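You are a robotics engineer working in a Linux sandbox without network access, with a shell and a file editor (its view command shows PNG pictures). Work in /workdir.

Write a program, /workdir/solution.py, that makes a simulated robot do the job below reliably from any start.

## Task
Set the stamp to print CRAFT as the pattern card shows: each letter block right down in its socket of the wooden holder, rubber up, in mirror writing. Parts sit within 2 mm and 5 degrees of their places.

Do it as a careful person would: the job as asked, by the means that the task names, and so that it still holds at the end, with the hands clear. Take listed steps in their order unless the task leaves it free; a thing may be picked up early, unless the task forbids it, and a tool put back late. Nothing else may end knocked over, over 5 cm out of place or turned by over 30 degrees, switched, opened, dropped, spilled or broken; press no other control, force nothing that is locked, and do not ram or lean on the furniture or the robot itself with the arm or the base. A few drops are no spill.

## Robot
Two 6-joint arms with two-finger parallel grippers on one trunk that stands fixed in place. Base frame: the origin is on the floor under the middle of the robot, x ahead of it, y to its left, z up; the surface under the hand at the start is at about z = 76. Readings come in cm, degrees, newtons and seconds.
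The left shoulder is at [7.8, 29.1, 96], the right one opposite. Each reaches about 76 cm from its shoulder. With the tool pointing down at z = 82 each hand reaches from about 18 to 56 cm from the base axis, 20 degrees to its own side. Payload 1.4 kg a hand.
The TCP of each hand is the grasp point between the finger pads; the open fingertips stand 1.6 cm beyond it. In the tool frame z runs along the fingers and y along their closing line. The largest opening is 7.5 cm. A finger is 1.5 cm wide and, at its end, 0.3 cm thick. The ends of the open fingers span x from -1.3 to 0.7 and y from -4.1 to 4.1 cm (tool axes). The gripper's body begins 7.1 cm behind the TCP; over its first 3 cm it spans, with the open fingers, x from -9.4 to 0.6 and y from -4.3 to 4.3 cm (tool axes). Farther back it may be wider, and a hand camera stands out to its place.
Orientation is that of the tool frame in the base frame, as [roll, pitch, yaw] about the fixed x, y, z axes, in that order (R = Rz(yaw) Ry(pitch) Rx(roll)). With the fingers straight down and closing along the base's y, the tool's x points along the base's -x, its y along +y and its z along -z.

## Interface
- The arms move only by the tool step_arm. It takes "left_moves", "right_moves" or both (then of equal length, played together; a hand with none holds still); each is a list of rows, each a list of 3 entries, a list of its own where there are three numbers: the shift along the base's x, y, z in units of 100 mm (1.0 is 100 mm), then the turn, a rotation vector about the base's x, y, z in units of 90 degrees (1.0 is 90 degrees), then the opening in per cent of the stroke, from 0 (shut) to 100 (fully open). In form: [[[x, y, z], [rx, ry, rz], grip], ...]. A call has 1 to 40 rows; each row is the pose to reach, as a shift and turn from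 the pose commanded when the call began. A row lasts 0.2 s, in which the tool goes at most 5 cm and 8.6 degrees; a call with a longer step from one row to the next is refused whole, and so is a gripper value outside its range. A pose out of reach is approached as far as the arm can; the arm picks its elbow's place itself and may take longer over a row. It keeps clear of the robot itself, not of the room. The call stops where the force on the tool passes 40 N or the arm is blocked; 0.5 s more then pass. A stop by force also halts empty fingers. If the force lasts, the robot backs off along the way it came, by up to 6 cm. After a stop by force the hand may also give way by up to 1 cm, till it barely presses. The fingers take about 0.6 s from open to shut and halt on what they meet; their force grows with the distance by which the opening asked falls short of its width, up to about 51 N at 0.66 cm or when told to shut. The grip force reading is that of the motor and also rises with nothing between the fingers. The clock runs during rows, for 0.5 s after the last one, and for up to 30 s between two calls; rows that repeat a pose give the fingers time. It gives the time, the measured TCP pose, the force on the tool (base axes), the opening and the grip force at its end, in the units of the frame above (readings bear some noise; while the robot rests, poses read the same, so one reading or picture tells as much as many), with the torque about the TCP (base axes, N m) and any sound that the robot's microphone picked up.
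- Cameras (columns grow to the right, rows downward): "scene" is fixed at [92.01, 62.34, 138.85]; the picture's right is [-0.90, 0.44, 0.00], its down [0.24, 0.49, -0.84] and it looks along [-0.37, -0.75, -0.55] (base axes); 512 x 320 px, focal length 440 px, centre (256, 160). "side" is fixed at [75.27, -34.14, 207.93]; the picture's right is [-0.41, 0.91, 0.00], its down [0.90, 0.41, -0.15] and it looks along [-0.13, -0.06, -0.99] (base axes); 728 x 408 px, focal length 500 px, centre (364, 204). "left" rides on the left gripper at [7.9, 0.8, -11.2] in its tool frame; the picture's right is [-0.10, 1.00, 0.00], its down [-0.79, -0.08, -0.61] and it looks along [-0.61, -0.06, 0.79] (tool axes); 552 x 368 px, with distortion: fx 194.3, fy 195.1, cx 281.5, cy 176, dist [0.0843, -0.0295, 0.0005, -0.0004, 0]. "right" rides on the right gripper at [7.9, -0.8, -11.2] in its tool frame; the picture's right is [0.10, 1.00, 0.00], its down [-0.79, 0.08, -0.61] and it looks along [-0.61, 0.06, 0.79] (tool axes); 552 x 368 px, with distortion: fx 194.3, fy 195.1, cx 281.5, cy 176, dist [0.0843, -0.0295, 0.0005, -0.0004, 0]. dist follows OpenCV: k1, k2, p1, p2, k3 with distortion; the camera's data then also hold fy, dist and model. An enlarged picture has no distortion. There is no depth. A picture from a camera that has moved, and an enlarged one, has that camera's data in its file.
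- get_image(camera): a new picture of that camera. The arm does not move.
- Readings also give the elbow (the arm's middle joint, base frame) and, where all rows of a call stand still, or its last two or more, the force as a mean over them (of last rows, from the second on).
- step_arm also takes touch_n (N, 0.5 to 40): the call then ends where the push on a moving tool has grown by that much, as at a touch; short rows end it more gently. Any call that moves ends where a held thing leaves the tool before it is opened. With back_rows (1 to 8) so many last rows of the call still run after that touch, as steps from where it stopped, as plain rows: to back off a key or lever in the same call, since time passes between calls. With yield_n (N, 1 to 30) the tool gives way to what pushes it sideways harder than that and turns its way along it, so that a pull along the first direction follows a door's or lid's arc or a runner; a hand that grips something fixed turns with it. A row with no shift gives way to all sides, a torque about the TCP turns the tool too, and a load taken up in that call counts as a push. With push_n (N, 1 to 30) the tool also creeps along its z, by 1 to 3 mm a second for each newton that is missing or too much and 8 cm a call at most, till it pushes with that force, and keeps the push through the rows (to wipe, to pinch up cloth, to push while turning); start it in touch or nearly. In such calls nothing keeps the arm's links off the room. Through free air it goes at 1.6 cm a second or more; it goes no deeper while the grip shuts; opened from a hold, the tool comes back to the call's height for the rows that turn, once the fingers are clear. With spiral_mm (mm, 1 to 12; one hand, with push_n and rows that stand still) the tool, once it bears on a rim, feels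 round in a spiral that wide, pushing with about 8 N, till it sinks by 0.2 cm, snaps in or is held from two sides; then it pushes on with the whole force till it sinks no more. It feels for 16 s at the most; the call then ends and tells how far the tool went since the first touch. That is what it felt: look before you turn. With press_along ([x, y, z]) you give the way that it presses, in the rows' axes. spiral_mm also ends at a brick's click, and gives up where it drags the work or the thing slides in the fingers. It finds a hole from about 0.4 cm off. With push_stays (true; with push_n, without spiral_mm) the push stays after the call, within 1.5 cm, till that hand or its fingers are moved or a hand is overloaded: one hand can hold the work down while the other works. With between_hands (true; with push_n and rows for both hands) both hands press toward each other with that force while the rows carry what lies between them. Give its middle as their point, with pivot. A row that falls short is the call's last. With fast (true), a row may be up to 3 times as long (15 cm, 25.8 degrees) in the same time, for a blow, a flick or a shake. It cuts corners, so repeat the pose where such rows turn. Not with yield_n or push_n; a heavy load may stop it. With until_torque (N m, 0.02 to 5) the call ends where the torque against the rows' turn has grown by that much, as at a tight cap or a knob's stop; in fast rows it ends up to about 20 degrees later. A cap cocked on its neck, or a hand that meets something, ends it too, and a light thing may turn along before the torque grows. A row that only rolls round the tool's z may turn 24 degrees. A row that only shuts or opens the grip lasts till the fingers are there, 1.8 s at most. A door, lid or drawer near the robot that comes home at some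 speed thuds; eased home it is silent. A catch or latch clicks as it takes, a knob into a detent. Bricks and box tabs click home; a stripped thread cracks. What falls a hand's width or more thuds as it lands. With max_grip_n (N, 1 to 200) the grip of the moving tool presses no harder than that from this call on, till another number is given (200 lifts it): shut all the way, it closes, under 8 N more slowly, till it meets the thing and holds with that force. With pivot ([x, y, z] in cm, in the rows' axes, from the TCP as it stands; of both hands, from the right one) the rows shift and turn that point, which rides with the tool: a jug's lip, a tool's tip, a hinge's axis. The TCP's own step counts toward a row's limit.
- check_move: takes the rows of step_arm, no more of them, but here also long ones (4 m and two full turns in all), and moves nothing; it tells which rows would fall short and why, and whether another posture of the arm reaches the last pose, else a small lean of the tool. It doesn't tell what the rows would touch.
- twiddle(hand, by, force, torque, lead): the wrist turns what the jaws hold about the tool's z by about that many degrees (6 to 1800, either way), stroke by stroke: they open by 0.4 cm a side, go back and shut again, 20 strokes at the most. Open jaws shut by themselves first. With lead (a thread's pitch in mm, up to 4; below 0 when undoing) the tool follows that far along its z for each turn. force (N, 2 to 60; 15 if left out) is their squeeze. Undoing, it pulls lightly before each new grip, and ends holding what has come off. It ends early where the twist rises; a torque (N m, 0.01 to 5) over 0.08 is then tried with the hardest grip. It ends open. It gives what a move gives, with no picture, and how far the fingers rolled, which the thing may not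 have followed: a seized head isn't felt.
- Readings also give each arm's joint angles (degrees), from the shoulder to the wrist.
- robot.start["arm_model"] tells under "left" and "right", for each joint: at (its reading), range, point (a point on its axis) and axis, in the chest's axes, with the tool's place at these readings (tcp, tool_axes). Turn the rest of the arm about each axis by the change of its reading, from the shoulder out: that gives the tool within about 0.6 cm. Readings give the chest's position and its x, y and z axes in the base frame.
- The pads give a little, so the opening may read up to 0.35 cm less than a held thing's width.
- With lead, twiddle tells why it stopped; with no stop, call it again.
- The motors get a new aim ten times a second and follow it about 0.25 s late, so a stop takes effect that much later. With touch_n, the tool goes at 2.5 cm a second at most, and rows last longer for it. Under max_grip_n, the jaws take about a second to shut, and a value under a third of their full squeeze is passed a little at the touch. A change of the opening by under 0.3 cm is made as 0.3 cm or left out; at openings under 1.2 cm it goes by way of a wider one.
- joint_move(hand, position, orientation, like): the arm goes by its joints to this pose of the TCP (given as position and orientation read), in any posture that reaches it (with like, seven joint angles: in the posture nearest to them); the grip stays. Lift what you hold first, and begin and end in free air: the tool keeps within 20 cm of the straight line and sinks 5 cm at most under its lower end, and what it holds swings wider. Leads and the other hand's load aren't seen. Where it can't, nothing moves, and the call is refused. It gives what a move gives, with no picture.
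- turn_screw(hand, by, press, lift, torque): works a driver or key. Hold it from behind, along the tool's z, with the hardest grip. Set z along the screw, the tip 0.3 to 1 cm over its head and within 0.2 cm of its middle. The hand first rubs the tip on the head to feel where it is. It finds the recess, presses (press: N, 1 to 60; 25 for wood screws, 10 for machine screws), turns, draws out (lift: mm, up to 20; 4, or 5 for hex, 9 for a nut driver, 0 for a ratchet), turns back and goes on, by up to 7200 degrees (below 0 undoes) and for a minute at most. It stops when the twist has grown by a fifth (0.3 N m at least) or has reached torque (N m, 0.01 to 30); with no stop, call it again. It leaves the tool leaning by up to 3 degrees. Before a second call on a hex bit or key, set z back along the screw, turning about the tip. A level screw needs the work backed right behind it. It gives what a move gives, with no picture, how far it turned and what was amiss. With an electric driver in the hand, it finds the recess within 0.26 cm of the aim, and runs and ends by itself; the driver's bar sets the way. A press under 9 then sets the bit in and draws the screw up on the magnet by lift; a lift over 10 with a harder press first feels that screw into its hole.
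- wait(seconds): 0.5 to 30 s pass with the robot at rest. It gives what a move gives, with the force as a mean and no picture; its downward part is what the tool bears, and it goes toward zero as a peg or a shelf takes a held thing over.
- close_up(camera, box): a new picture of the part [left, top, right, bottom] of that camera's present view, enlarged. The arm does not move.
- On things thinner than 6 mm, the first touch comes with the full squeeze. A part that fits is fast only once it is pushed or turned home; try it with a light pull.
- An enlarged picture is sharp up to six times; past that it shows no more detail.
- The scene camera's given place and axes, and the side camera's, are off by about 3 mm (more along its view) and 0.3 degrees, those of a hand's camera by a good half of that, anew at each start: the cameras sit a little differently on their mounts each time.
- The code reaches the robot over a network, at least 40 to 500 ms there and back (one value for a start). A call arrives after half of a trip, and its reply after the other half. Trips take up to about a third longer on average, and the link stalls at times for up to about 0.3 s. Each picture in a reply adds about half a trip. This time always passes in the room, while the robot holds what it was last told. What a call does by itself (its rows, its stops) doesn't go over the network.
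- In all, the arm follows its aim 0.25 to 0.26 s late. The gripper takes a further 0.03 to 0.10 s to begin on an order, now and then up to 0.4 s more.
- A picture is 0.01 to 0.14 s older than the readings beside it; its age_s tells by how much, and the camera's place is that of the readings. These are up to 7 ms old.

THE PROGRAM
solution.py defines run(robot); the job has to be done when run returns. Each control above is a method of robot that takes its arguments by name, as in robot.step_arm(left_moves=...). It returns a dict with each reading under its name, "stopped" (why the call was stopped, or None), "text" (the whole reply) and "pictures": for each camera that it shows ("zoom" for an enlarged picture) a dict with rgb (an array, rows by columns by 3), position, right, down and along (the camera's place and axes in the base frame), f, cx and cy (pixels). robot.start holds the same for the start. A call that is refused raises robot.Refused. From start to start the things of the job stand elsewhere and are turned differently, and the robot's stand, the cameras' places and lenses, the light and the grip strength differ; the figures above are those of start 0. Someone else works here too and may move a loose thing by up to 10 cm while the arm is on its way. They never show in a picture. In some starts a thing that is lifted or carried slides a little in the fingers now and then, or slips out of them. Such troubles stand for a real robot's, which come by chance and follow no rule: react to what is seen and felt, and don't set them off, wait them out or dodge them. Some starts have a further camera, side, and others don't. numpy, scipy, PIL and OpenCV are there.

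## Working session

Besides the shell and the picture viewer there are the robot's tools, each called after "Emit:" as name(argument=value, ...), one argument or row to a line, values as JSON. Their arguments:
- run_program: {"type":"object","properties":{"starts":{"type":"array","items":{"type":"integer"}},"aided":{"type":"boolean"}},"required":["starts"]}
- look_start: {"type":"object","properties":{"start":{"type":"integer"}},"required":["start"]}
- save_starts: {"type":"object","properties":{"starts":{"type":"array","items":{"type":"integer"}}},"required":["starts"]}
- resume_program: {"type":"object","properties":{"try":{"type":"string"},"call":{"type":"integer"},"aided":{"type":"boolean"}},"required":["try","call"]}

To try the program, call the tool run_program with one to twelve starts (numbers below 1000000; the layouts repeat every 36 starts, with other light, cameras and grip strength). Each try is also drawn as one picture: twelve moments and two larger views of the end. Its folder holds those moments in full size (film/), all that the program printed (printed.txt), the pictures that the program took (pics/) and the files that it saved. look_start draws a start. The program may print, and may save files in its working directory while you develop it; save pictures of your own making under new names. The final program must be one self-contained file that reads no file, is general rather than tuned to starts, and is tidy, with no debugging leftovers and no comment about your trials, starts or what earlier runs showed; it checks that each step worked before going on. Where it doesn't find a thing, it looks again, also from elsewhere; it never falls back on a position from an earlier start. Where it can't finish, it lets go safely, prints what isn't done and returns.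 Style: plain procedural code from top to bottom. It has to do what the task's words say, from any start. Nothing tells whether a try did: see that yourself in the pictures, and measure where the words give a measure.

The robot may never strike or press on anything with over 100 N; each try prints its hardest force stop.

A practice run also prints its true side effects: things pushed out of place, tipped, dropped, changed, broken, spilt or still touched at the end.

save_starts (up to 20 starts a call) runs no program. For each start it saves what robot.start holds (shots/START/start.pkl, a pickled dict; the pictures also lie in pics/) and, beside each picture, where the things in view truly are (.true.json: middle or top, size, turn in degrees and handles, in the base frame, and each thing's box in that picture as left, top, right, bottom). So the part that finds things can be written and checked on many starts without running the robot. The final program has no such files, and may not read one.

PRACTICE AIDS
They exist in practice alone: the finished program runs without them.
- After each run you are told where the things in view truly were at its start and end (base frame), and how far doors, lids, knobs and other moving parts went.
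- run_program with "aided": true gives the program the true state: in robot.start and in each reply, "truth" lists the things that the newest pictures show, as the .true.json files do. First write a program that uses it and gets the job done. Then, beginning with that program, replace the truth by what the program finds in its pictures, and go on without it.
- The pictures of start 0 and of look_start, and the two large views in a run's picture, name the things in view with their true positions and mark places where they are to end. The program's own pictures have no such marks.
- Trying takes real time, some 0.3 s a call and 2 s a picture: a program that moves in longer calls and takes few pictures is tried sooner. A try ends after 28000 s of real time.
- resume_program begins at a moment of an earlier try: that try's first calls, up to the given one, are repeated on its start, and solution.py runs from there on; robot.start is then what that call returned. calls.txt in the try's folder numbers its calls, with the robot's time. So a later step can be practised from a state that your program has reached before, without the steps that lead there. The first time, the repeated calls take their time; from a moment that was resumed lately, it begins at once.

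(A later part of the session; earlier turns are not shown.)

```bash
cd /workdir && sed -n 1,420p solution.py
```

```text
"""Set the letter blocks C, R, A, F, T into the stamp's holder, in mirror writing.

Each arm first learns the errors of its joint readings by looking at the holder. Then each block
is found with the hand cameras, regrasped on the table until it sits rubber up in the fingers,
steered into its socket by sight, and checked there.

Lengths are in cm and angles in degrees; poses are 4 x 4 matrices in the base frame. A block's
frame has x across its letter, y up along it and z out of its rubber. The holder's frame lies in
the middle of its rim, with x along the sockets and y away from the robot.
"""
import itertools

import cv2
import numpy as np
from numpy.linalg import inv, norm
from scipy.optimize import least_squares
from scipy.spatial.transform import Rotation

X, Y, Z = np.eye(3)
WORD = "CRAFT"
SPARE_LETTERS = "EP"

# The table, the blocks, the holder and the pattern card.
TABLE = 76.0
TABLE_TINT = np.float32([1.0, 0.63, 0.57])
BODY = np.array([1.1, 1.4, 1.4])
EDGE_RADIUS = 0.12
PAD = np.array([0.97, 1.25, 1.5])
LETTER_TOP = 1.67
PITCH = 2.74
RIM = 3.1
SOCKET_DEPTH = 1.1
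CARD = np.array([10.0, 4.8, 11.1])
# Measured against the table's colour: hue from, hue to, least saturation.
COLOURS = {"C": (-10, 11, 0.29), "R": (46, 92, 0.46), "A": (210, 232, 0.36), "F": (104, 150, 0.28),
           "T": (15, 43, 0.45), "E": (235, 280, 0.24), "P": (150, 200, 0.17),
           "pad": (152, 196, 0.17), "grey": (140, 240, 0.08), "wood": (35, 115, 0.16)}
# The strokes of the letters as they stand on the rubber.
GLYPHS = {
    "C": [[(-0.55, 0.58), (-0.3, 0.8), (0, 0.85), (0.3, 0.7), (0.52, 0.35), (0.57, 0), (0.52, -0.35), (0.3, -0.7),
           (0, -0.85), (-0.3, -0.8), (-0.55, -0.58)]],
    "R": [[(0.58, -0.85), (0.58, 0.85), (-0.1, 0.85), (-0.45, 0.7), (-0.58, 0.4), (-0.45, 0.1), (-0.1, -0.03),
           (0.58, -0.03)], [(-0.05, -0.05), (-0.58, -0.85)]],
    "A": [[(-0.6, -0.85), (0, 0.85), (0.6, -0.85)], [(-0.38, -0.28), (0.38, -0.28)]],
    "F": [[(0.56, -0.85), (0.56, 0.85), (-0.6, 0.85)], [(0.56, 0), (-0.33, 0)]],
    "T": [[(-0.6, 0.85), (0.6, 0.85)], [(0, 0.85), (0, -0.85)]],
    "E": [[(-0.6, -0.85), (0.56, -0.85), (0.56, 0.85), (-0.6, 0.85)], [(0.56, 0), (-0.33, 0)]],
    "P": [[(0.58, -0.85), (0.58, 0.85), (-0.1, 0.85), (-0.45, 0.7), (-0.58, 0.4), (-0.45, 0.1), (-0.1, -0.03),
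           (0.58, -0.03)]],
}

# The arms. Joints in order: swing, shoulder, elbow, wrist pitch, wrist side, roll.
BASES = {"left": np.array([6.0, 30.0, 96.0]), "right": np.array([6.0, -30.0, 96.0])}
UPPER_ARM, FOREARM, WRIST, TOOL = np.array([[0, 0, 26.4], [24.5, 0, 6], [0, 0, -7.4], [4.4, 0, 16.63]])
DOWN = np.diag([-1.0, 1.0, -1.0])
JOINT_LOW = np.array([-145, -85, -70, -175, -85, -116])
JOINT_HIGH = np.array([145, 115, 82, -3, 85, 116])
ENCODER_ERROR = np.array([0.7, 0.6, 0.8, 2.2, 1.1, 2.3])  # how far a joint's reading is typically off
FRICTION = np.array([0.33, 1.2, 0.85, 0.6, 0.62, 0.47])  # how far a joint stops short of its aim
ALL_JOINTS, WRIST_JOINTS, SHOULDER = np.array([[1, 1, 1, 1, 1, 1], [0, 0, 0, 1, 1, 1], [0, 1, 0, 0, 0, 0]])
TRUNK = (18.0, 11.0)  # the x at which a hand is well clear of the trunk, and at which it is too near

# The hands.
STROKE = 7.5
FINGERTIP = np.array([0, 0, 1.8])  # where a block's middle is held
# Cuts through a finger: z, least x, greatest x, thickness.
FINGER = np.array([(1.6, -0.5, 0.6, 0.25), (-0.3, -2.5, 0.7, 0.55), (-1.9, -4.5, 0.7, 1.0), (-2.9, -6.5, 0.7, 1.4),
                   (-3.7, -9.4, 0.7, 1.7), (-7.1, -9.4, 0.7, 2.3)])

# The way of working.
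WINDOW_CM, WINDOW_PIXELS = 7.5, 96  # size of the small view in which a block is matched
READABLE = 0.5  # least correlation at which a letter counts as recognised
HOVER = 5.0  # height from which a hand comes down
FINGER_ROOM = 1.6  # how much wider than a block the jaws open
EMPTY = 1.6  # jaws that shut further than this hold no block
RIGHT_DOWN = 0.3  # greatest height that a block may seem to have when it is right down in its socket
REGRASP = 3.0  # cost of putting a block down and taking it anew
TIPS = np.array([-20, -10, 0, 10, 20])  # tilts from which a block that is let go settles on its face


# ---------------------------------------------------------------- frames

def turn(axis, degrees):
    """Rotation matrices about an axis, for one angle or an array of them."""
    vectors = np.multiply.outer(np.radians(degrees), np.asarray(axis, float))
    return Rotation.from_rotvec(vectors.reshape(-1, 3)).as_matrix().reshape(vectors.shape + (3,))


def frame(rotation=np.eye(3), place=(0, 0, 0)):
    """4 x 4 poses from rotations and places."""
    shape = np.broadcast_shapes(np.shape(rotation)[:-2], np.shape(place)[:-1])
    pose = np.zeros(shape + (4, 4))
    pose[..., :3, :3], pose[..., :3, 3], pose[..., 3, 3] = rotation, place, 1
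    return pose


def carry(pose, points):
    """Points of a frame, given in the frame that its pose is given in."""
    return points @ np.swapaxes(pose[..., :3, :3], -1, -2) + pose[..., None, :3, 3]


def shifted(pose, shift):
    return frame(pose[..., :3, :3], pose[..., :3, 3] + shift)


def nudged(pose, steps):
    """A pose shifted by steps[:3] and turned about its own origin by steps[3:] (degrees)."""
    spin = Rotation.from_rotvec(steps[..., 3:], degrees=True).as_matrix()
    return frame(spin @ pose[..., :3, :3], pose[..., :3, 3] + steps[..., :3])


def difference(pose, origin):
    """The step that nudges origin into pose."""
    shift = pose[..., :3, 3] - origin[..., :3, 3]
    spin = Rotation.from_matrix((pose[..., :3, :3] @ np.swapaxes(origin[..., :3, :3], -1, -2)).reshape(-1, 3, 3))
    return np.concatenate([shift, spin.as_rotvec(degrees=True).reshape(shift.shape)], -1)


def angle_between(pose, other):
    return norm(difference(pose, other)[..., 3:], axis=-1)


def squared(pose, direction):
    """The pose turned so that its axis which is nearest to a direction lies right along it."""
    axis = pose[:3, abs(direction @ pose[:3, :3]).argmax()]
    spin = np.cross(axis * np.sign(axis @ direction), direction)
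    return nudged(pose, np.append(np.zeros(3), np.degrees(spin / np.sinc(np.arcsin(norm(spin)) / np.pi))))


def lattice(*axes):
    return np.array(list(itertools.product(*axes)), float)


def corners(half_x, half_y, low, high):
    return lattice((-half_x, half_x), (-half_y, half_y), (low, high))


def ramp(value, zero, one):
    """A soft threshold, which goes from 0 at one value to 1 at another."""
    return np.clip((value - zero) / (one - zero), 0, 1)


BODY_CORNERS = corners(BODY[0], BODY[1], -BODY[2], BODY[2])
PAD_CORNERS = corners(PAD[0], PAD[1], BODY[2], PAD[2])
LETTER_CORNERS = corners(0.75, 1.0, PAD[2], LETTER_TOP)
WALLS = corners(2.5 * PITCH, 1.67, -SOCKET_DEPTH, 0)
PLATE = corners(2.5 * PITCH, 1.82, -1.33, -SOCKET_DEPTH)
FRONT_WALL = lattice((-2.5 * PITCH, 2.5 * PITCH), (-1.82, -BODY[1]), (-RIM, 0))
# The six ways in which a block can rest, and the turns that leave its body's shape as it is.
RESTS = np.array([turn(X, 0), turn(X, 90), turn(X, -90), turn(Y, 90), turn(Y, -90), turn(X, 180)])
TWINS = frame(np.array([turn(X, a) @ turn(Z, b) for a in (0, 90, 180, 270) for b in (0, 180)]))
# A grid on the table.
CELL, GRID = 0.5, (110, 180)
CELLS = lattice(12 + CELL * np.arange(GRID[0]), CELL * np.arange(GRID[1]) - 45, [TABLE])


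# ---------------------------------------------------------------- arm kinematics

def forward(hand, joints):
    """The tool's pose for joint angles in degrees."""
    swing, shoulder, elbow, pitch, side, roll = np.moveaxis(joints, -1, 0)
    lean = turn(Y, shoulder + elbow + pitch)
    wrist = 2 * X + turn(Y, shoulder) @ UPPER_ARM + turn(Y, shoulder + elbow) @ FOREARM + lean @ WRIST
    rotation = turn(Z, swing) @ lean @ turn(X, side) @ turn(Z, roll) @ DOWN
    return frame(rotation, BASES[hand] + (turn(Z, swing) @ wrist[..., None])[..., 0] + rotation @ TOOL)


def inverse(hand, pose):
    """The joint angles for a pose of the tool; beyond reach, those of the stretched arm."""
    wrist = pose[..., :3, 3] - pose[..., :3, :3] @ TOOL - BASES[hand]
    swing = np.arctan2(wrist[..., 1], wrist[..., 0])
    rest = turn(Z, -np.degrees(swing)) @ pose[..., :3, :3] @ DOWN
    lean = np.arctan2(rest[..., 0, 2], rest[..., 2, 2])
    out = np.hypot(wrist[..., 0], wrist[..., 1]) - 2 - WRIST[2] * np.sin(lean)
    up = wrist[..., 2] - WRIST[2] * np.cos(lean)
    upper, fore = norm(UPPER_ARM), norm(FOREARM)
    bend = np.arccos(np.clip((out ** 2 + up ** 2 - upper ** 2 - fore ** 2) / (2 * upper * fore), -1, 1))
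    shoulder = np.arctan2(out, up) - np.arctan2(fore * np.sin(bend), upper + fore * np.cos(bend))
    elbow = bend - np.arctan2(FOREARM[0], FOREARM[2])
    return np.degrees(np.stack([swing, shoulder, elbow, lean - shoulder - elbow,
                                np.arcsin(np.clip(-rest[..., 1, 2], -1, 1)),
                                np.arctan2(rest[..., 1, 0], rest[..., 1, 1])], -1))


def leeway(joints):
    """Degrees left to the nearest joint limit."""
    return np.minimum(joints - JOINT_LOW, JOINT_HIGH - joints).min(-1)


def pointing(place, heading, lean=0.0):
    """A tool pose with the fingers down, leaning out toward a heading, the camera behind them."""
    return frame(turn(Z, heading) @ turn(Y, -np.asarray(lean)) @ DOWN, place)


# ---------------------------------------------------------------- pictures

def table_colour(rgb):
    """The colour in which a camera sees the table, scaled to a red of 1."""
    hue, saturation, value = cv2.split(cv2.cvtColor(np.float32(rgb) / 255, cv2.COLOR_RGB2HSV))
    colour = np.median(rgb[(abs(hue - 180) > 160) & (abs(saturation - 0.41) < 0.19) & (value > 0.3)], 0)
    return colour / colour[0]


def make_view(picture, camera, table):
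    """An undistorted picture with its camera's pose, and its colours measured against the table's."""
    rgb = cv2.GaussianBlur(np.float32(picture["rgb"] / table / 255), (0, 0), 0.7)
    smooth = cv2.GaussianBlur(rgb, (0, 0), 0.7)
    hue, saturation, _ = cv2.split(cv2.cvtColor(smooth, cv2.COLOR_RGB2HSV))
    return {"rgb": rgb * TABLE_TINT, "hue": (hue + 30) % 360 - 30, "saturation": saturation,
            "value": (smooth * TABLE_TINT).max(2), "hidden": np.zeros(hue.shape, np.uint8), "camera": camera,
            "f": picture["f"], "centre": np.array([picture["cx"], picture["cy"]]) - 0.5}


def project(view, points):
    local = carry(inv(view["camera"]), points)
    return local[..., :2] / np.maximum(local[..., 2:], 0.1) * view["f"] + view["centre"]


def on_level(view, pixels, height):
    """Where the rays through these pixels meet the level plane at that height."""
    flat = (np.asarray(pixels) - view["centre"]) / view["f"]
    rays = np.concatenate([flat, np.ones_like(flat[..., :1])], -1) @ view["camera"][:3, :3].T
    eye = view["camera"][:3, 3]
    return eye + rays * ((height - eye[2]) / np.minimum(rays[..., 2:], -0.02))


def sample(image, pixels):
    """An image's values at these pixels; 0 outside it."""
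    flat = np.float32(pixels).reshape(-1, pixels.shape[-2], 2)
    values = cv2.remap(np.float32(image), flat, None, cv2.INTER_LINEAR)
    return values.reshape(pixels.shape[:-1] + image.shape[2:])


def cover(view, solids, margin):
    """Mask of what convex solids, each given by its corners, cover in a view."""
    mask = np.zeros(view["hue"].shape, np.uint8)
    for points in solids:
        hull = cv2.convexHull(np.int32(np.round(project(view, points))))
        cv2.fillConvexPoly(mask, hull, 1)
        cv2.polylines(mask, [hull], True, 1, 2 * margin + 1)
    return mask


def coloured(view, name):
    """How much each pixel has one of the named colours, from 0 to 1."""
    low, high, least = COLOURS[name]
    return (ramp(view["hue"], low - 2, low + 2) * ramp(view["hue"], high + 2, high - 2)
            * ramp(view["saturation"], least - 0.05, least + 0.05) * ramp(view["value"], 0.03, 0.07))


def dark(view):
    """How much each pixel looks like a rubber letter."""
    level = np.percentile(view["value"], 85)
    return ramp(view["value"], 0.6 * level, 0.42 * level) * coloured(view, "grey") * ramp(view["saturation"], 0.6, 0.5)


def black(view):
    """How much each pixel looks like the holder's sockets, whose outer walls take on the table's tint."""
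    brightness = view["value"] / np.percentile(view["value"], 85)
    return np.maximum(dark(view), ramp(brightness + 0.08 * coloured(view, "wood"), 0.38, 0.28))


# ---------------------------------------------------------------- fitting outlines

def outline(view, solids, radius):
    """Points along the outline of joined convex solids: in space, in the picture, and their outward normals."""
    places, normals, hulls = [], [], []
    for points in solids:
        points = points[cv2.convexHull(np.float32(project(view, points)), returnPoints=False).ravel()]
        pixels = project(view, points)
        sides = np.roll(pixels, -1, 0) - pixels
        outward = sides[:, ::-1] * [1, -1] / norm(sides, axis=1, keepdims=True)
        hulls.append((outward, (outward * pixels).sum(1)))
        for a, b, length, normal in zip(points, np.roll(points, -1, 0), norm(sides, axis=1), outward):
            shares = np.linspace(3, length - 3, int(min(length / 4, 60))) / length
            places.append(a + np.outer(shares, b - a))
            normals.append(np.tile(normal, (len(shares), 1)))
    places, normals = np.vstack(places), np.vstack(normals)
    depth = (places - view["camera"][:3, 3]) @ view["camera"][:3, 2]
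    pixels = project(view, places) + normals * (radius * view["f"] / depth)[:, None]
    outer = np.all([(pixels @ outward.T - offsets).max(1) > -0.3 for outward, offsets in hulls], 0)
    return places[outer], pixels[outer], normals[outer]


def edge_offsets(view, inside, pixels, normals, reach):
    """How far along each normal the part's edge lies, and whether one is there."""
    offsets = np.arange(-reach - 3, reach + 3.1, 0.5)
    line = pixels[:, None] + offsets[:, None] * normals[:, None]
    aside = normals[:, None, ::-1] * [1.2, -1.2]
    rgb = sum(sample(view["rgb"], line + k * aside) for k in (-1, 0, 1))
    member = sum(sample(inside, line + k * aside) for k in (-1, 0, 1)) / 3
    slope = norm(rgb[:, 7:-5] - rgb[:, 5:-7], axis=2)
    within, beyond = member[:, 1:-11], member[:, 11:-1]
    merit = slope * within * (1.15 - beyond)
    best = merit.argmax(1)[:, None]
    weight = slope ** 3 * (abs(np.arange(slope.shape[1]) - best) <= 2) + 1e-12
    found = (np.take_along_axis(merit, best, 1) > 0.03) & (np.take_along_axis(within, best, 1) > 0.5)
    seen = ((line[:, [0, -1]] > 1) & (line[:, [0, -1]] < np.array(inside.shape[::-1]) - 2)).all((1, 2))
    return (weight * offsets[6:-6]).sum(1) / weight.sum(1), found[:, 0], seen


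def fit_outline(view, pose, parts, spread, reach):
    """Refine a pose until the outlines of its parts lie on the picture's edges.

    A part is (its solids, edge radius, map of its colour, solids that cover it, weight). Returns the
    pose and the share of the visible outline that found its edge, in the direction where that is least.
    """
    prior, share = pose, 0.0
    slack = max(1, 0.04 * view["f"] / norm(pose[:3, 3] - view["camera"][:3, 3]))
    for reach in np.ceil(np.maximum(reach * np.array([1, 1, 0.6, 0.4, 0.2, 0, 0]), 2)):
        slopes, gaps, sides, weights, total = [], [], [], [], np.eye(2)
        for solids, radius, inside, covers, weight in parts:
            places, pixels, normals = outline(view, carry(pose, np.array(solids)), radius)
            if len(places) == 0:
                continue
            gap, found, seen = edge_offsets(view, inside, pixels, normals, reach)
            seen &= sample(view["hidden"] | cover(view, [carry(pose, c) for c in covers], 2), pixels) < 0.5
            total += weight * normals[seen].T @ normals[seen]
            moved = carry(nudged(pose, np.eye(6) * 0.01) @ inv(pose), places)
            slope = ((project(view, moved) - project(view, places)) * normals).sum(2).T / 0.01
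            slopes.append(slope[found & seen])
            gaps.append(gap[found & seen])
            sides.append(np.sqrt(weight) * normals[found & seen])
            weights += [weight] * len(gaps[-1])
        if len(weights) < 12:
            return pose, 0.0
        slopes, gaps = np.vstack(slopes), np.concatenate(gaps)
        stiffness, step = np.diag(1 / np.square(spread)), np.zeros(6)
        for width in reach * np.array([1, 0.6, 0.4, 0.3]):
            weighted = slopes.T * weights / (1 + ((gaps - slopes @ step) / width) ** 2) ** 2 / reach
            step = np.linalg.solve(weighted @ slopes + stiffness,
                                   weighted @ gaps + stiffness @ difference(prior, pose))
        pose = nudged(pose, step)
        met = np.vstack(sides)[abs(gaps - slopes @ step) < slack]
        share = np.linalg.eigvals(inv(total) @ met.T @ met).real.min()
    return pose, share


# ---------------------------------------------------------------- blocks

def window(view, place):
    """A small square view round a place."""
    scale = WINDOW_PIXELS / (WINDOW_CM * view["f"] / norm(place - view["camera"][:3, 3]))
    shift = (WINDOW_PIXELS - 1) / 2 - scale * project(view, place[None])[0]
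    warp = np.array([[scale, 0, shift[0]], [0, scale, shift[1]]])
    small = {key: cv2.warpAffine(view[key], warp, (WINDOW_PIXELS,) * 2, flags=cv2.INTER_NEAREST, borderValue=border)
             for key, border in (("hue", 0), ("saturation", 0), ("value", 0), ("hidden", 1))}
    return {**small, "camera": view["camera"], "f": view["f"] * scale, "centre": view["centre"] * scale + shift}


def letter_strokes(letter):
    """The corners of each straight stroke of a raised letter."""
    strokes = []
    for line in GLYPHS[letter]:
        for a, b in zip(line, line[1:]):
            box = corners(norm(np.subtract(b, a)) / 2 + 0.1, 0.16, PAD[2], LETTER_TOP)
            heading = np.degrees(np.arctan2(b[1] - a[1], b[0] - a[0]))
            strokes.append(carry(frame(turn(Z, heading), [(a[0] + b[0]) / 2, (a[1] + b[1]) / 2, 0]), box))
    return strokes


def paint_block(view, poses, strokes):
    """For each pose a picture of the block: 1 for its body, 2 for its pad, 3 for its letter."""
    solids = np.array([BODY_CORNERS * 0.98, PAD_CORNERS] + strokes)
    pixels = np.int32(16 * project(view, carry(poses, solids.reshape(-1, 3)))).reshape(len(poses), -1, 8, 2)
    facing = carry(inv(poses), view["camera"][None, :3, 3])[:, 0, 2] > BODY[2]
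    labels = np.zeros((len(poses),) + view["hue"].shape, np.uint8)
    for label, shapes, front in zip(labels, pixels, facing):
        for i in range(len(solids))[::1 if front else -1]:
            cv2.fillConvexPoly(label, cv2.convexHull(shapes[i]), min(i + 1, 3), cv2.LINE_8, 4)
    return labels


def letter_match(view, letter, pose):
    """Correlation between the pad's brightness and the letter, or 0 where the pad can't be seen."""
    label = paint_block(view, pose[None], letter_strokes(letter))[0] * (view["hidden"] == 0)
    face = cv2.erode(np.uint8(label >= 2), np.ones((3, 3))) > 0
    if (label[face] == 2).sum() < 20 or (label[face] == 3).sum() < 20:
        return 0.0
    light = cv2.morphologyEx(view["value"], cv2.MORPH_CLOSE, np.ones((11, 11))) + 0.01
    return float(np.corrcoef((view["value"] / light)[face], label[face] == 2)[0, 1])


def block_parts(view, letter, pose):
    """The parts of a block whose outlines can be seen."""
    body = BODY_CORNERS - EDGE_RADIUS * np.sign(BODY_CORNERS)
    eye = carry(inv(pose), view["camera"][None, :3, 3])[0]
    covers = [PAD_CORNERS * [1.06, 1.05, 1], LETTER_CORNERS] if eye[2] > BODY[2] else []
    parts = [([body], EDGE_RADIUS, coloured(view, letter), covers, 1)]
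    if eye[2] - PAD[2] > 0.15 * norm(eye):
        parts.append(pad_part(view, np.eye(4)))
    return parts


def pad_part(view, place, weight=1):
    return [carry(place, PAD_CORNERS)], 0, coloured(view, "pad"), [carry(place, LETTER_CORNERS)], weight


def search(score_of, poses, spread, keep):
    """The best poses after a random local search round the most promising of these."""
    dice = np.random.default_rng(0)
    poses = poses[np.argsort(-score_of(poses))[:keep]]
    for width in (1, 1, 0.8, 0.6, 0.5, 0.4, 0.3, 0.2):
        steps = dice.normal(size=(len(poses) * 25, 6)) * spread * width
        steps[::25] = 0
        tries = nudged(np.repeat(poses, 25, 0), steps)
        scores = score_of(tries).reshape(-1, 25)
        poses = tries.reshape(-1, 25, 4, 4)[np.arange(len(poses)), scores.argmax(1)]
        poses = poses[np.argsort(-scores.max(1))[:max(4, int(0.8 * len(poses)))]]
    return poses


def fit_block(view, letter, guesses, expected):
    """The block's pose in a view, starting from guesses, with measures of how sure it is.

    Where the picture leaves a doubt, as on which side the rubber is, the expected pose decides.
    """
    def score_of(poses, strokes=()):
        labels = paint_block(small, poses, list(strokes)).reshape(len(poses), -1)
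        return sum((labels == kind + 1) @ fitness.ravel() for kind, fitness in enumerate(maps))
```

```bash
cd /workdir && sed -n 420,900p solution.py
```

```text
        return sum((labels == kind + 1) @ fitness.ravel() for kind, fitness in enumerate(maps))

    def likely(poses, degrees):
        return 0 if expected is None else angle_between(poses, expected) < degrees

    middle = np.median(guesses[:, :3, 3], 0)
    small = window(view, middle)
    rubber, pale = dark(small), coloured(small, "pad")
    maps = [np.float32((2 * fitness - 1) * (1 - small["hidden"]) * (WINDOW_CM / WINDOW_PIXELS) ** 2)
            for fitness in (coloured(small, letter) * (1 - rubber), np.maximum(pale, 0.6 * rubber),
                            np.maximum(0.8 * pale, rubber))]
    starts = list(search(score_of, guesses, [0.15, 0.15, 0.4, 5, 5, 5], 14))
    if expected is not None and norm(expected[:3, 3] - middle) < 3:
        starts += [expected, *search(score_of, expected[None], [0.3, 0.3, 0.2, 0, 0, 0], 1)]
    reach = 0.25 * view["f"] / norm(middle - view["camera"][:3, 3])
    fits = []
    for pose in starts:
        for _ in range(2):
            pose, share = fit_outline(view, pose, block_parts(view, letter, pose), [1, 1, 1, 10, 10, 10], reach)
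            twins = pose @ TWINS
            matches = np.array([letter_match(small, letter, twin) for twin in twins])
            scores = score_of(twins, letter_strokes(letter)) + 0.4 * likely(twins, 45)
            face = scores.argmax() // 2 * 2
            best = face + (matches + 0.1 * likely(twins, 45))[face:face + 2].argmax()
            pose = twins[best]
            if face == 0:
                break
        # A pad in the shade takes on the table's colour; a letter that is plain to read makes up for that.
        score = max(scores[best], 5 * ramp(matches[best], 0.65, 0.85))
        fits.append({"pose": pose, "share": share, "match": matches[best], "score": score,
                     "merit": score + 2 * matches[best] + (3 + 1.5 * likely(pose, 10)) * share})
    return max(fits, key=lambda fit: fit["merit"])


def block_guesses(view, middle, height, rotations):
    """Poses of a block at about that height, with its coloured sides centred on that pixel."""
    place = on_level(view, middle, height)
    poses = frame(rotations.reshape(-1, 3, 3), place)
    small = window(view, place)
    centres = np.array([np.argwhere(label == 1).mean(0)[::-1] for label in paint_block(small, poses, [])])
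    return shifted(poses, place - on_level(small, centres, height))


def patches(view, letter):
    """The middles of the patches of a block's colour that are about as large as a block."""
    mask = (coloured(view, letter) > 0.5) & (view["hidden"] == 0)
    _, _, stats, middles = cv2.connectedComponentsWithStats(np.uint8(mask))
    places = on_level(view, middles, TABLE + 1.8)
    scale = (places - view["camera"][:3, 3]) @ view["camera"][:3, 2] / view["f"]
    areas = stats[:, cv2.CC_STAT_AREA] * scale ** 2
    likely = (areas > 0.6) & (areas < 40) & (stats[:, 2:4].max(1) * scale < 9) & on_table(places)
    return [middles[i] for i in np.argsort(-areas) if i > 0 and likely[i]]


def on_table(places):
    return (abs(places[..., :2] - [48, 0]) < [32, 48]).all(-1)


def find_block(view, letter, raised, expected):
    """The best fit of a letter's block anywhere in a close view, or None. Raised on the holder, it may lie any way."""
    height, rotations = TABLE + 1.8, turn(Z, np.arange(0, 180, 10))[:, None] @ RESTS
    if raised:
        height, rotations = TABLE + RIM + BODY[2], Rotation.random(600, 0).as_matrix()
    fits = [fit_block(view, letter, block_guesses(view, middle, height, rotations), expected)
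            for middle in patches(view, letter)[:3]]
    fits = [fit for fit in fits if fit["share"] + 0.6 * fit["match"] ** 3 > 0.55 and fit["score"] > 3.5]
    return max(fits, key=lambda fit: fit["merit"], default=None)


def levelled(view, letter, pose):
    """The pose refitted with one face level, if it is nearly so."""
    level = squared(pose, Z)
    if angle_between(level, pose) > 8:
        return pose
    return fit_outline(view, level, block_parts(view, letter, level), [1, 1, 1, 0.1, 0.1, 10], 4)[0]


# ---------------------------------------------------------------- holder and card

def socket(letter):
    """The pose, in the holder's frame, of a letter's block when it is right down."""
    return frame(place=[(2 - WORD.index(letter)) * PITCH, 0, BODY[2] - SOCKET_DEPTH])


def agreement(view, marks):
    """A score for poses of a thing, from groups of its points, each with a map of what should be seen there."""
    marks = [(fitness * (1 - view["hidden"]), points) for fitness, points in marks]
    return lambda poses: sum(sample(fitness, project(view, carry(poses, points))).mean(1) for fitness, points in marks)


def holder_score(view, seated):
    """A score for poses of the holder: black or seated blocks within its rim, and no black round it."""
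    along = np.linspace(-2.35, 2.35, 15) * PITCH
    walls = black(view)
    inside = np.maximum.reduce([walls] + [coloured(view, name) for name in seated + ["pad"] * bool(seated)])
    marks = [(0.8 * (inside - 0.5), lattice(along, (-1.3, 0, 1.3), [0])),
             (0.4 * (walls - 0.5), lattice(along, [-1.6], [-0.5])),
             (0.4 * (0.5 - walls), lattice((-8.1, 8.1), np.linspace(-1.5, 1.5, 8), [0])),
             (0.4 * (0.5 - walls), lattice(along, (-2.9, 2.9), [-1.3]))]
    marks += [(0.3 * (coloured(view, letter) - 0.3), carry(socket(letter), lattice((-0.6, 0.6), [-1.4], (0.2, 0.9))))
              for letter in seated]
    return agreement(view, marks)


def holder_parts(view, seated):
    """The holder's black sockets, and the pads of the seated blocks, which count little as they have play."""
    blocks = [carry(socket(letter), corners(BODY[0], BODY[1], SOCKET_DEPTH - BODY[2], LETTER_TOP)) for letter in seated]
    return [([WALLS, PLATE], 0, black(view), blocks, 1)] + [pad_part(view, socket(letter), 0.06) for letter in seated]


def fit_holder(view, guesses, seated):
    """The holder's pose in a view, starting from guesses, or None."""
    if len(guesses) == 0:
        return None
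    score_of, parts, fits = holder_score(view, seated), holder_parts(view, seated), []
    best = search(score_of, guesses, [0.4, 0.4, 0.4, 0.5, 0.5, 3], 8)[:3]
    for pose in [*best, *best[0] @ frame(place=np.outer([-0.7, 0.7], X))]:
        for reach in np.array([0.5, 0.25]) * view["f"] / norm(pose[:3, 3] - view["camera"][:3, 3]):
            pose, share = fit_outline(view, pose, parts, [2, 2, 2, 3, 3, 10], reach)
        fits.append((share, pose))
    share, pose = max(fits, key=lambda fit: fit[0] + score_of(fit[1][None])[0])
    return pose if share > 0.45 and score_of(pose[None])[0] > 0.45 else None


def holder_guesses(view):
    """Poses of the holder on each dark patch of a view."""
    places = on_level(view, np.argwhere((black(view) > 0.5) & (view["hidden"] == 0))[:, ::-1], TABLE + RIM - 0.5)
    places = np.unique(np.round(places[on_table(places), :2] / 0.8), axis=0) * 0.8
    places = np.column_stack([places, np.full(len(places), TABLE + RIM)])[::len(places) // 800 + 1]
    return frame(turn(Z, np.arange(-175, 0, 7))[:, None], places).reshape(-1, 4, 4)


def find_card(view):
    """The pose of the middle of the card's foot in a wide view, or None."""
    def face(across, shares):
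        return np.array([(x, (share - 1) * CARD[1], share * CARD[2]) for x in across for share in shares])

    pale = coloured(view, "pad") * (1 - dark(view))
    paper = np.vstack([face(np.linspace(-9, 9, 10), (0.04, 0.34)), face((-9.5, 9.5), (0.2, 0.5, 0.7, 0.9))])
    beside = np.vstack([face((-11, 11), (0.05, 0.3, 0.6, 0.9)), face(np.linspace(-9, 9, 7), [-0.1])])
    marks = [(pale - 0.5, paper), (0.5 - pale, beside)]
    marks += [(0.3 * cv2.dilate(coloured(view, letter), np.ones((5, 5))),
               face((2 - i) * 3.45 + np.array([-1.2, 1.2]), (0.5, 0.6, 0.7))) for i, letter in enumerate(WORD)]
    score_of = agreement(view, marks)
    places = lattice(np.arange(26, 70, 2), np.arange(-60, 60, 2), [TABLE])
    guesses = frame(turn(Z, np.arange(-140, -35, 10))[:, None], places).reshape(-1, 4, 4)
    poses = search(score_of, guesses, [1, 1, 0, 0, 0, 4], 10)
    return poses[0] if score_of(poses[:1])[0] > 1.1 else None


# ---------------------------------------------------------------- moving an arm

class Trouble(Exception):
    """A step didn't work out."""


def camera_pose(picture):
    axes = np.column_stack([picture["right"], picture["down"], picture["along"]])
    return frame(Rotation.from_matrix(axes).as_matrix(), picture["position"])


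def make_arm(robot, hand):
    """An arm's state at the start."""
    picture = robot.start["pictures"][hand]
    arm = {"robot": robot, "hand": hand, "lens": picture, "table": table_colour(picture["rgb"]),
           "offsets": np.zeros(6),  # the true joint angles less the ones read
           "bias": np.zeros(6),  # what has to be added to a command against the joints' sag
           "held": None,  # the letter in the fingers, and its block's pose in the tool frame
           "adrift": False,  # whether the robot's own aim may differ from the command
           "shunned": []}  # joint angles at which something has failed
    take_readings(arm, robot.start)
    arm.update(command=arm["read"], grip=min(arm["opening"], STROKE), mount=inv(tool(arm)) @ camera_pose(picture))
    return arm


def make_arms(robot):
    right, left = make_arm(robot, "right"), make_arm(robot, "left")
    right["other"], left["other"] = left, right
    return [right, left]


def take_readings(arm, reply):
    hand = arm["hand"]
    rotation = Rotation.from_euler("xyz", reply[hand + "_orientation"], degrees=True).as_matrix()
    arm.update(read=inverse(hand, frame(rotation, reply[hand + "_position"])), opening=reply[hand + "_opening"],
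               posture=reply[hand + "_joint angles"])


def joints(arm):
    """The true joint angles."""
    return arm["read"] + arm["offsets"]


def aimed(arm):
    """The true joint angles that the present command stands for."""
    return arm["command"] + arm["offsets"] - arm["bias"]


def tool(arm):
    return forward(arm["hand"], joints(arm))


def off(arm, pose):
    """How far the tool is from a pose."""
    return norm(tool(arm)[:3, 3] - pose[:3, 3])


def send(arm, commands, grips):
    """Play joint commands and openings, one a row."""
    hand = arm["hand"]
    for first in range(0, len(commands), 40):
        part = slice(first, first + 40)
        steps = difference(forward(hand, commands[part]), forward(hand, arm["command"]))
        rows = [[list(step[:3] / 10), list(step[3:] / 90), 100 * grip / STROKE]
                for step, grip in zip(steps, grips[part])]
        reply = arm["robot"].step_arm(**{hand + "_moves": rows})
        take_readings(arm, reply)
        arm["command"] = commands[part][-1]
        if reply["stopped"] or "out of reach" in reply["text"]:
            if "left the tool" not in reply["text"]:
                arm["shunned"].append(commands[-1])
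            for each in (arm, arm["other"]):
                each.update(command=each["read"], adrift=True)
            raise Trouble("the %s arm didn't get there (%s)" % (hand, reply["stopped"] or "out of reach"))


def restate(arm):
    """Command the present pose outright: rows count from the robot's own aim, unknown after a call that ended early."""
    pose = forward(arm["hand"], arm["command"])
    angles = Rotation.from_matrix(pose[:3, :3]).as_euler("xyz", degrees=True)
    reply = arm["robot"].joint_move(hand=arm["hand"], position=list(pose[:3, 3]), orientation=list(angles),
                                    like=arm["posture"])
    take_readings(arm, reply)
    arm["adrift"] = bool(reply["stopped"])


def play(arm, aims, pace=0.7):
    """Lead the joints through these aims, at that share of the greatest speed."""
    commands = [arm["command"]]
    for command in np.clip(np.array(aims) - arm["offsets"] + arm["bias"], JOINT_LOW, JOINT_HIGH):
        poses = forward(arm["hand"], np.linspace(commands[-1], command, 11))
        step = difference(poses[1:], poses[:-1])
        rows = 10 * max(norm(step[:, :3], axis=1).max() / 5, norm(step[:, 3:], axis=1).max() / 8.6,
                        abs(command - commands[-1]).max() / 86) / pace
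        commands += list(np.linspace(commands[-1], command, int(rows) + 2)[1:])
    send(arm, np.array(commands[1:]), np.full(len(commands) - 1, arm["grip"]))


def set_grip(arm, opening, rows=2):
    grips = np.linspace(arm["opening"], opening, rows + 1)[1:]
    arm["grip"] = opening
    send(arm, np.tile(arm["command"], (rows + 1, 1)), np.clip(np.append(grips, opening), 0, STROKE))


def drive(arm, goal, pace=0.25, which=ALL_JOINTS):
    """Move some joints straight to a goal, aiming ahead by what friction holds each one back."""
    start = joints(arm)
    lead = FRICTION * np.clip((goal - start) / 0.4, -1, 1)
    play(arm, np.where(which, [start + 0.8 * lead] + [goal + lead] * 4, aimed(arm)), pace)


def relax(arm, which=ALL_JOINTS):
    """Aim some joints where they are, so that they neither press nor creep."""
    play(arm, [np.where(which, joints(arm), aimed(arm))])


def reach(arm, pose, tolerance=np.inf):
    """Take the tool a short way to a pose, and correct it until it is that near."""
    for _ in range(4):
        drive(arm, inverse(arm["hand"], pose))
        if off(arm, pose) < tolerance:
            break


def settle(arm, goal, which=ALL_JOINTS):
    """Bring some joints exactly to a goal, by a fading wobble that frees them from friction."""
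    sizes = np.linspace(2.1, 0.7, 10) * (-1) ** np.arange(10)
    wobble = np.repeat(np.outer(sizes, [0.48, 1.2, -0.95, 0.66, 0.62, 0.58]), 2, 0)
    play(arm, np.where(which, goal + np.vstack([wobble, np.zeros((2, 6))]), aimed(arm)), 0.98)
    arm["bias"] = arm["bias"] + 0.35 * which * np.clip(goal - joints(arm), -1.5, 1.5)


def above(pose, height=HOVER):
    """A pose of the tool raised by that much, and drawn back a little if it leans."""
    return shifted(pose, height * (Z - 0.3 * pose[..., :3, 2] * [1, 1, 0]))


# ---------------------------------------------------------------- keeping clear

def gripper_points():
    """Points on the hand in the tool frame, and the share of the opening by which each moves along y."""
    heights = np.append(np.linspace(1.6, -3.7, 9), -5.5)
    cuts = zip(heights, *(np.interp(-heights, -FINGER[:, 0], FINGER[:, k]) for k in (1, 2, 3)))
    finger = np.vstack([lattice(np.linspace(back, front, int(2.5 - back / 2)), [thick], [z])
                        for z, back, front, thick in cuts])
    housing = np.vstack([lattice(np.linspace(-10, 1, 5), np.linspace(-5, 5, 5), [-6.6]),
                         lattice((-10.5, -4.5, 1.5), (-5.8, 5.8), (-9, -12)), lattice([-10.5], [0], (-10, -14, -18)),
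                         lattice((6, 10.2), (-3, 0, 3), (-9.3, -13))])
    shares = np.repeat([0.5, -0.5, 0], [len(finger), len(finger), len(housing)])
    return np.vstack([finger, finger * [1, -1, 1], housing]), shares


def obstacles(world, skip):
    """Boxes round the known things, each as its pose and its half sizes."""
    blocks = [pose for letter, pose in world["blocks"].items() if letter != skip]
    blocks += [world["holder"] @ socket(letter) for letter in world["seated"]]
    boxes = [(pose @ frame(place=0.14 * Z), BODY + 0.14 * Z) for pose in blocks]
    if world["holder"] is not None:
        boxes.append((shifted(world["holder"], -RIM / 2 * Z), [7.3, 2.2, RIM / 2]))
    if world["card"] is not None:
        boxes += [(shifted(world["card"], CARD[2] * (1 - share) / 2 * Z), CARD * [1, share + 0.25, (1 - share) / 2])
                  for share in (0, 0.25, 0.5, 0.75)]
    return boxes


def clearance(world, tools, openings, skip=None, held=None):
    """For each pose of the tool, how near the hand and what it holds come to the table or a thing."""
    points, slides = gripper_points()
    if held is not None:
        block = carry(held, lattice((-1, 0, 1), (-1, 0, 1), (-1, 1)) * BODY)
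        points, slides = np.vstack([points, block]), np.append(slides, np.zeros(len(block)))
    points = carry(tools, points + np.multiply.outer(np.multiply.outer(openings, slides), Y))
    gaps = points[..., 2] - TABLE + 0.3
    for pose, half in obstacles(world, skip):
        near = (points[..., 2] < pose[2, 3] + max(half) + 3) & (abs(points[..., 0] - pose[0, 3]) < norm(half) + 3)
        outside = abs(carry(inv(pose), points[near])) - half
        gaps[near] = np.minimum(gaps[near], norm(np.maximum(outside, 0), axis=1) + np.minimum(outside.max(1), 0))
    return gaps.min(-1)


def tool_costs(world, arm, tools, openings, skip):
    """How awkward each pose of the tool is; infinite if it, or the way up from it, is barred."""
    shape, tools = tools.shape[:-2], tools.reshape(-1, 4, 4)
    lean = np.degrees(np.arccos(np.clip(-tools[:, 2, 2], -1, 1)))
    chosen = np.flatnonzero(lean < 62)
    angles = inverse(arm["hand"], np.array([tools[chosen], above(tools[chosen])]))
    room = np.minimum(leeway(angles), leeway(angles - arm["offsets"])).min(0)
    chosen, angles, room = chosen[room > 2], angles[0, room > 2], room[room > 2]
    gap = clearance(world, tools[chosen], np.broadcast_to(openings, shape).ravel()[chosen], skip)
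    rear = tools[chosen, 0, 3] + (tools[chosen, 0, :3] @ gripper_points()[0].T).min(1)
    cost = (lean[chosen] / 40) ** 2 + ramp(room, 14, 2) + 5 * ramp(gap, 1.1, 0) ** 2 + 9 * ramp(rear, *TRUNK)
    cost += sum(6 * (abs(angles - shunned).max(1) < 15) for shunned in arm["shunned"])
    costs = np.full(len(tools), np.inf)
    costs[chosen] = np.where(gap > 0, cost, np.inf)
    return costs.reshape(shape)


def pass_over(world, arm, goal):
    """Take an arm to these joint angles, as high as is needed to pass over everything."""
    start = joints(arm)
    letter, held = arm["held"] or (None, None)
    for rise in np.outer([0, 3, 6, 10, 15, 21, 28], SHOULDER):
        path = forward(arm["hand"], np.linspace(start - rise, goal - rise, 40))
        if clearance(world, path, arm["opening"], letter, held).min() > 2.5:
            break
    lead = FRICTION * np.clip((goal - start) / 0.4, -1, 1)
    if rise.any():
        lead[1] = FRICTION[1]
    play(arm, [start - rise, goal - rise] + [goal + lead] * 4)
    if arm["adrift"]:
        restate(arm)


def park(world, arm):
    """Put an arm up and out of the other one's way."""
    side = np.sign(BASES[arm["hand"]][1])
    goal = inverse(arm["hand"], pointing([25, 38 * side, 100], 20 * side, 5))
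    if abs(goal - joints(arm)).max() > 10:
        pass_over(world, arm, goal)


def travel(world, arm, goal):
    """Take an arm a long way, with the other one parked."""
    park(world, arm["other"])
    pass_over(world, arm, goal)


# ---------------------------------------------------------------- planning grasps

def grasp_poses():
    """Poses of the tool in a block's frame: four ways to lay the jaws on its sides, every 10 degrees round."""
    rotations = turn(Z, [0, 90, 180, 270])[:, None] @ DOWN @ turn(Y, np.arange(0, 360, 10))
    return frame(rotations, -rotations @ FINGERTIP)


def opening_for(tools, block):
    """The opening that leaves the fingers room on both sides of a block."""
    return 2 * abs(np.einsum("...i,...ij->...j", tools[..., :3, 1], block[..., :3, :3])) @ BODY + FINGER_ROOM


def free_spots(world, letter):
    """Some places on the bare table with much room round them, within reach."""
    room = cv2.distanceTransform(np.uint8(world["free"]), cv2.DIST_L2, 5).ravel() * CELL
    for pose, half in obstacles(world, letter):
        room = np.minimum(room, norm(np.maximum(abs(carry(inv(pose), CELLS)) - half, 0), axis=1))
    ranges = np.array([norm(CELLS[:, :2] - base[:2], axis=1) for base in BASES.values()])
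    merit = np.minimum(room, 7) - 0.25 * np.maximum(ranges.max(0) - 42, 0)
    merit[(room < 3.2) | (ranges.min(0) < 24) | (ranges.min(0) > 52)] = -np.inf
    spots = []
    while len(spots) < 10 and merit.max() > -np.inf:
        spots.append(CELLS[merit.argmax()])
        merit[norm(CELLS - spots[-1], axis=1) < 6] = -np.inf
    return np.reshape(spots, (-1, 3))


def socket_costs(world, arm, letter, grasps):
    """How awkward it is to set a block into its socket with each of these grasps."""
    tools = shifted(world["holder"] @ socket(letter) @ grasps, 1.5 * Z)
    square = (abs(grasps[..., 0, 1]) > 0.99) & (grasps[..., 2, 2] < -0.72) & (grasps[..., 1, 0] < 0)
    square &= carry(grasps, FINGERTIP[None])[..., 0, 2] > -0.4
    lean = np.degrees(np.arcsin(np.clip(grasps[..., 1, 2], -1, 1)))
    costs = tool_costs({**world, "seated": []}, arm, tools, 2 * BODY[0] - 0.6, letter)
    lowest = inverse(arm["hand"], shifted(tools, -2 * Z))
    costs += np.where(leeway(lowest - arm["offsets"]) > 2, 2.5 * ramp(lowest[..., 2], -25, -60), np.inf)
    return np.where(square, costs + ((lean - 5) / 14) ** 2, np.inf)


def make_plan(world, letter):
    """The cost of getting a block into its socket, from each grasp and from each rest on a free spot.

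    Putting it down and taking it anew hands it to the other arm, turns it, or rolls it over.
    """
    grasps = grasp_poses()
    heights = np.outer(abs(RESTS[:, 2]) @ BODY + [0, 0, 0, 0, 0, LETTER_TOP - BODY[2]], Z)
    rests = frame(turn(Z, np.arange(0, 360, 20))[:, None] @ RESTS, free_spots(world, letter)[:, None, None] + heights)
    rests = rests.reshape(-1, 4, 4)
    tools = rests[:, None, None] @ grasps
    steps = [tool_costs(world, arm, tools, opening_for(grasps, np.eye(4)), letter) for arm in world["arms"]]
    from_grasp = [socket_costs(world, arm, letter, grasps) for arm in world["arms"]]
    for _ in range(4):
        from_rest = REGRASP + np.min([(step + cost).min((1, 2)) for step, cost in zip(steps, from_grasp)], 0)
        for i, step in enumerate(steps):
            put = (step + from_rest[:, None, None]).min(0, initial=np.inf)
            tipped = [np.roll(put, tip // 10, 1) + tipping_cost(tip) for tip in TIPS]
            from_grasp[i] = np.min([from_grasp[i]] + tipped, 0)
    return {"from_grasp": from_grasp, "rests": rests, "from_rest": from_rest}


def tipping_cost(tip):
    return (tip / 17) ** 2


def choose_grasp(world, plan, letter, hovering):
    """The arm, the pose of its tool and the opening with which to take a block, favouring an arm that hovers there.

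    A block that is hard to get at may be taken askew, by the very tips of the fingers, or with narrow jaws.
    """
    block = world["blocks"][letter]
    askew, tilt, short, narrow = lattice((0, -14, 14, -28, 28), (0, 3), (0, 0.5, 0.9), (0, 0.7, 1.2)).T
    targets = frame(turn(Z, askew) @ block[:3, :3], block[:3, 3])
    changes = frame(place=FINGERTIP) @ frame(turn(Y, -tilt), np.outer(short, -Z)) @ frame(place=-FINGERTIP)
    tools = targets[:, None, None] @ grasp_poses() @ changes[:, None, None]
    openings = opening_for(tools, block) - narrow[:, None, None]
    makeshift = 1.5 * np.sqrt(abs(askew)) + tilt / 3 + 6 * short + 5 * narrow ** 2
    costs = []
    for arm, onward in zip(world["arms"], plan["from_grasp"]):
        cost = tool_costs(world, arm, tools, openings, letter) + onward - REGRASP * (arm is hovering)
        costs.append(cost + makeshift[:, None, None] + ramp(angle_between(tools, tool(arm)), 0, 25))
    best = np.unravel_index(np.argmin(costs), np.shape(costs))
    if np.isinf(np.min(costs)):
        raise Trouble("there is no way to take block " + letter)
    return world["arms"][best[0]], tools[best[1:]], openings[best[1:]]


def choose_rest(world, plan, arm):
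    """The cost of the best way to put the held block down, and the pose of the tool for it."""
    letter, held = arm["held"]
    tools = plan["rests"][:, None] @ inv(held)
    pivot = frame(place=held[:3, 3])
    tools = tools @ pivot @ frame(turn(Y, TIPS)) @ inv(pivot)
    tools = shifted(tools, (TABLE - carry(tools @ held, BODY_CORNERS)[..., 2].min(-1))[..., None] * Z)
    costs = tool_costs(world, arm, tools, arm["opening"] + FINGER_ROOM, letter)
    costs += np.minimum(plan["from_rest"], 100)[:, None] + tipping_cost(TIPS)
    best = np.unravel_index(costs.argmin(), costs.shape)
    return costs[best], tools[best], plan["rests"][best[0]]


# ---------------------------------------------------------------- looking

def hand_solids(opening):
    """The hand as convex solids in the tool frame."""
```

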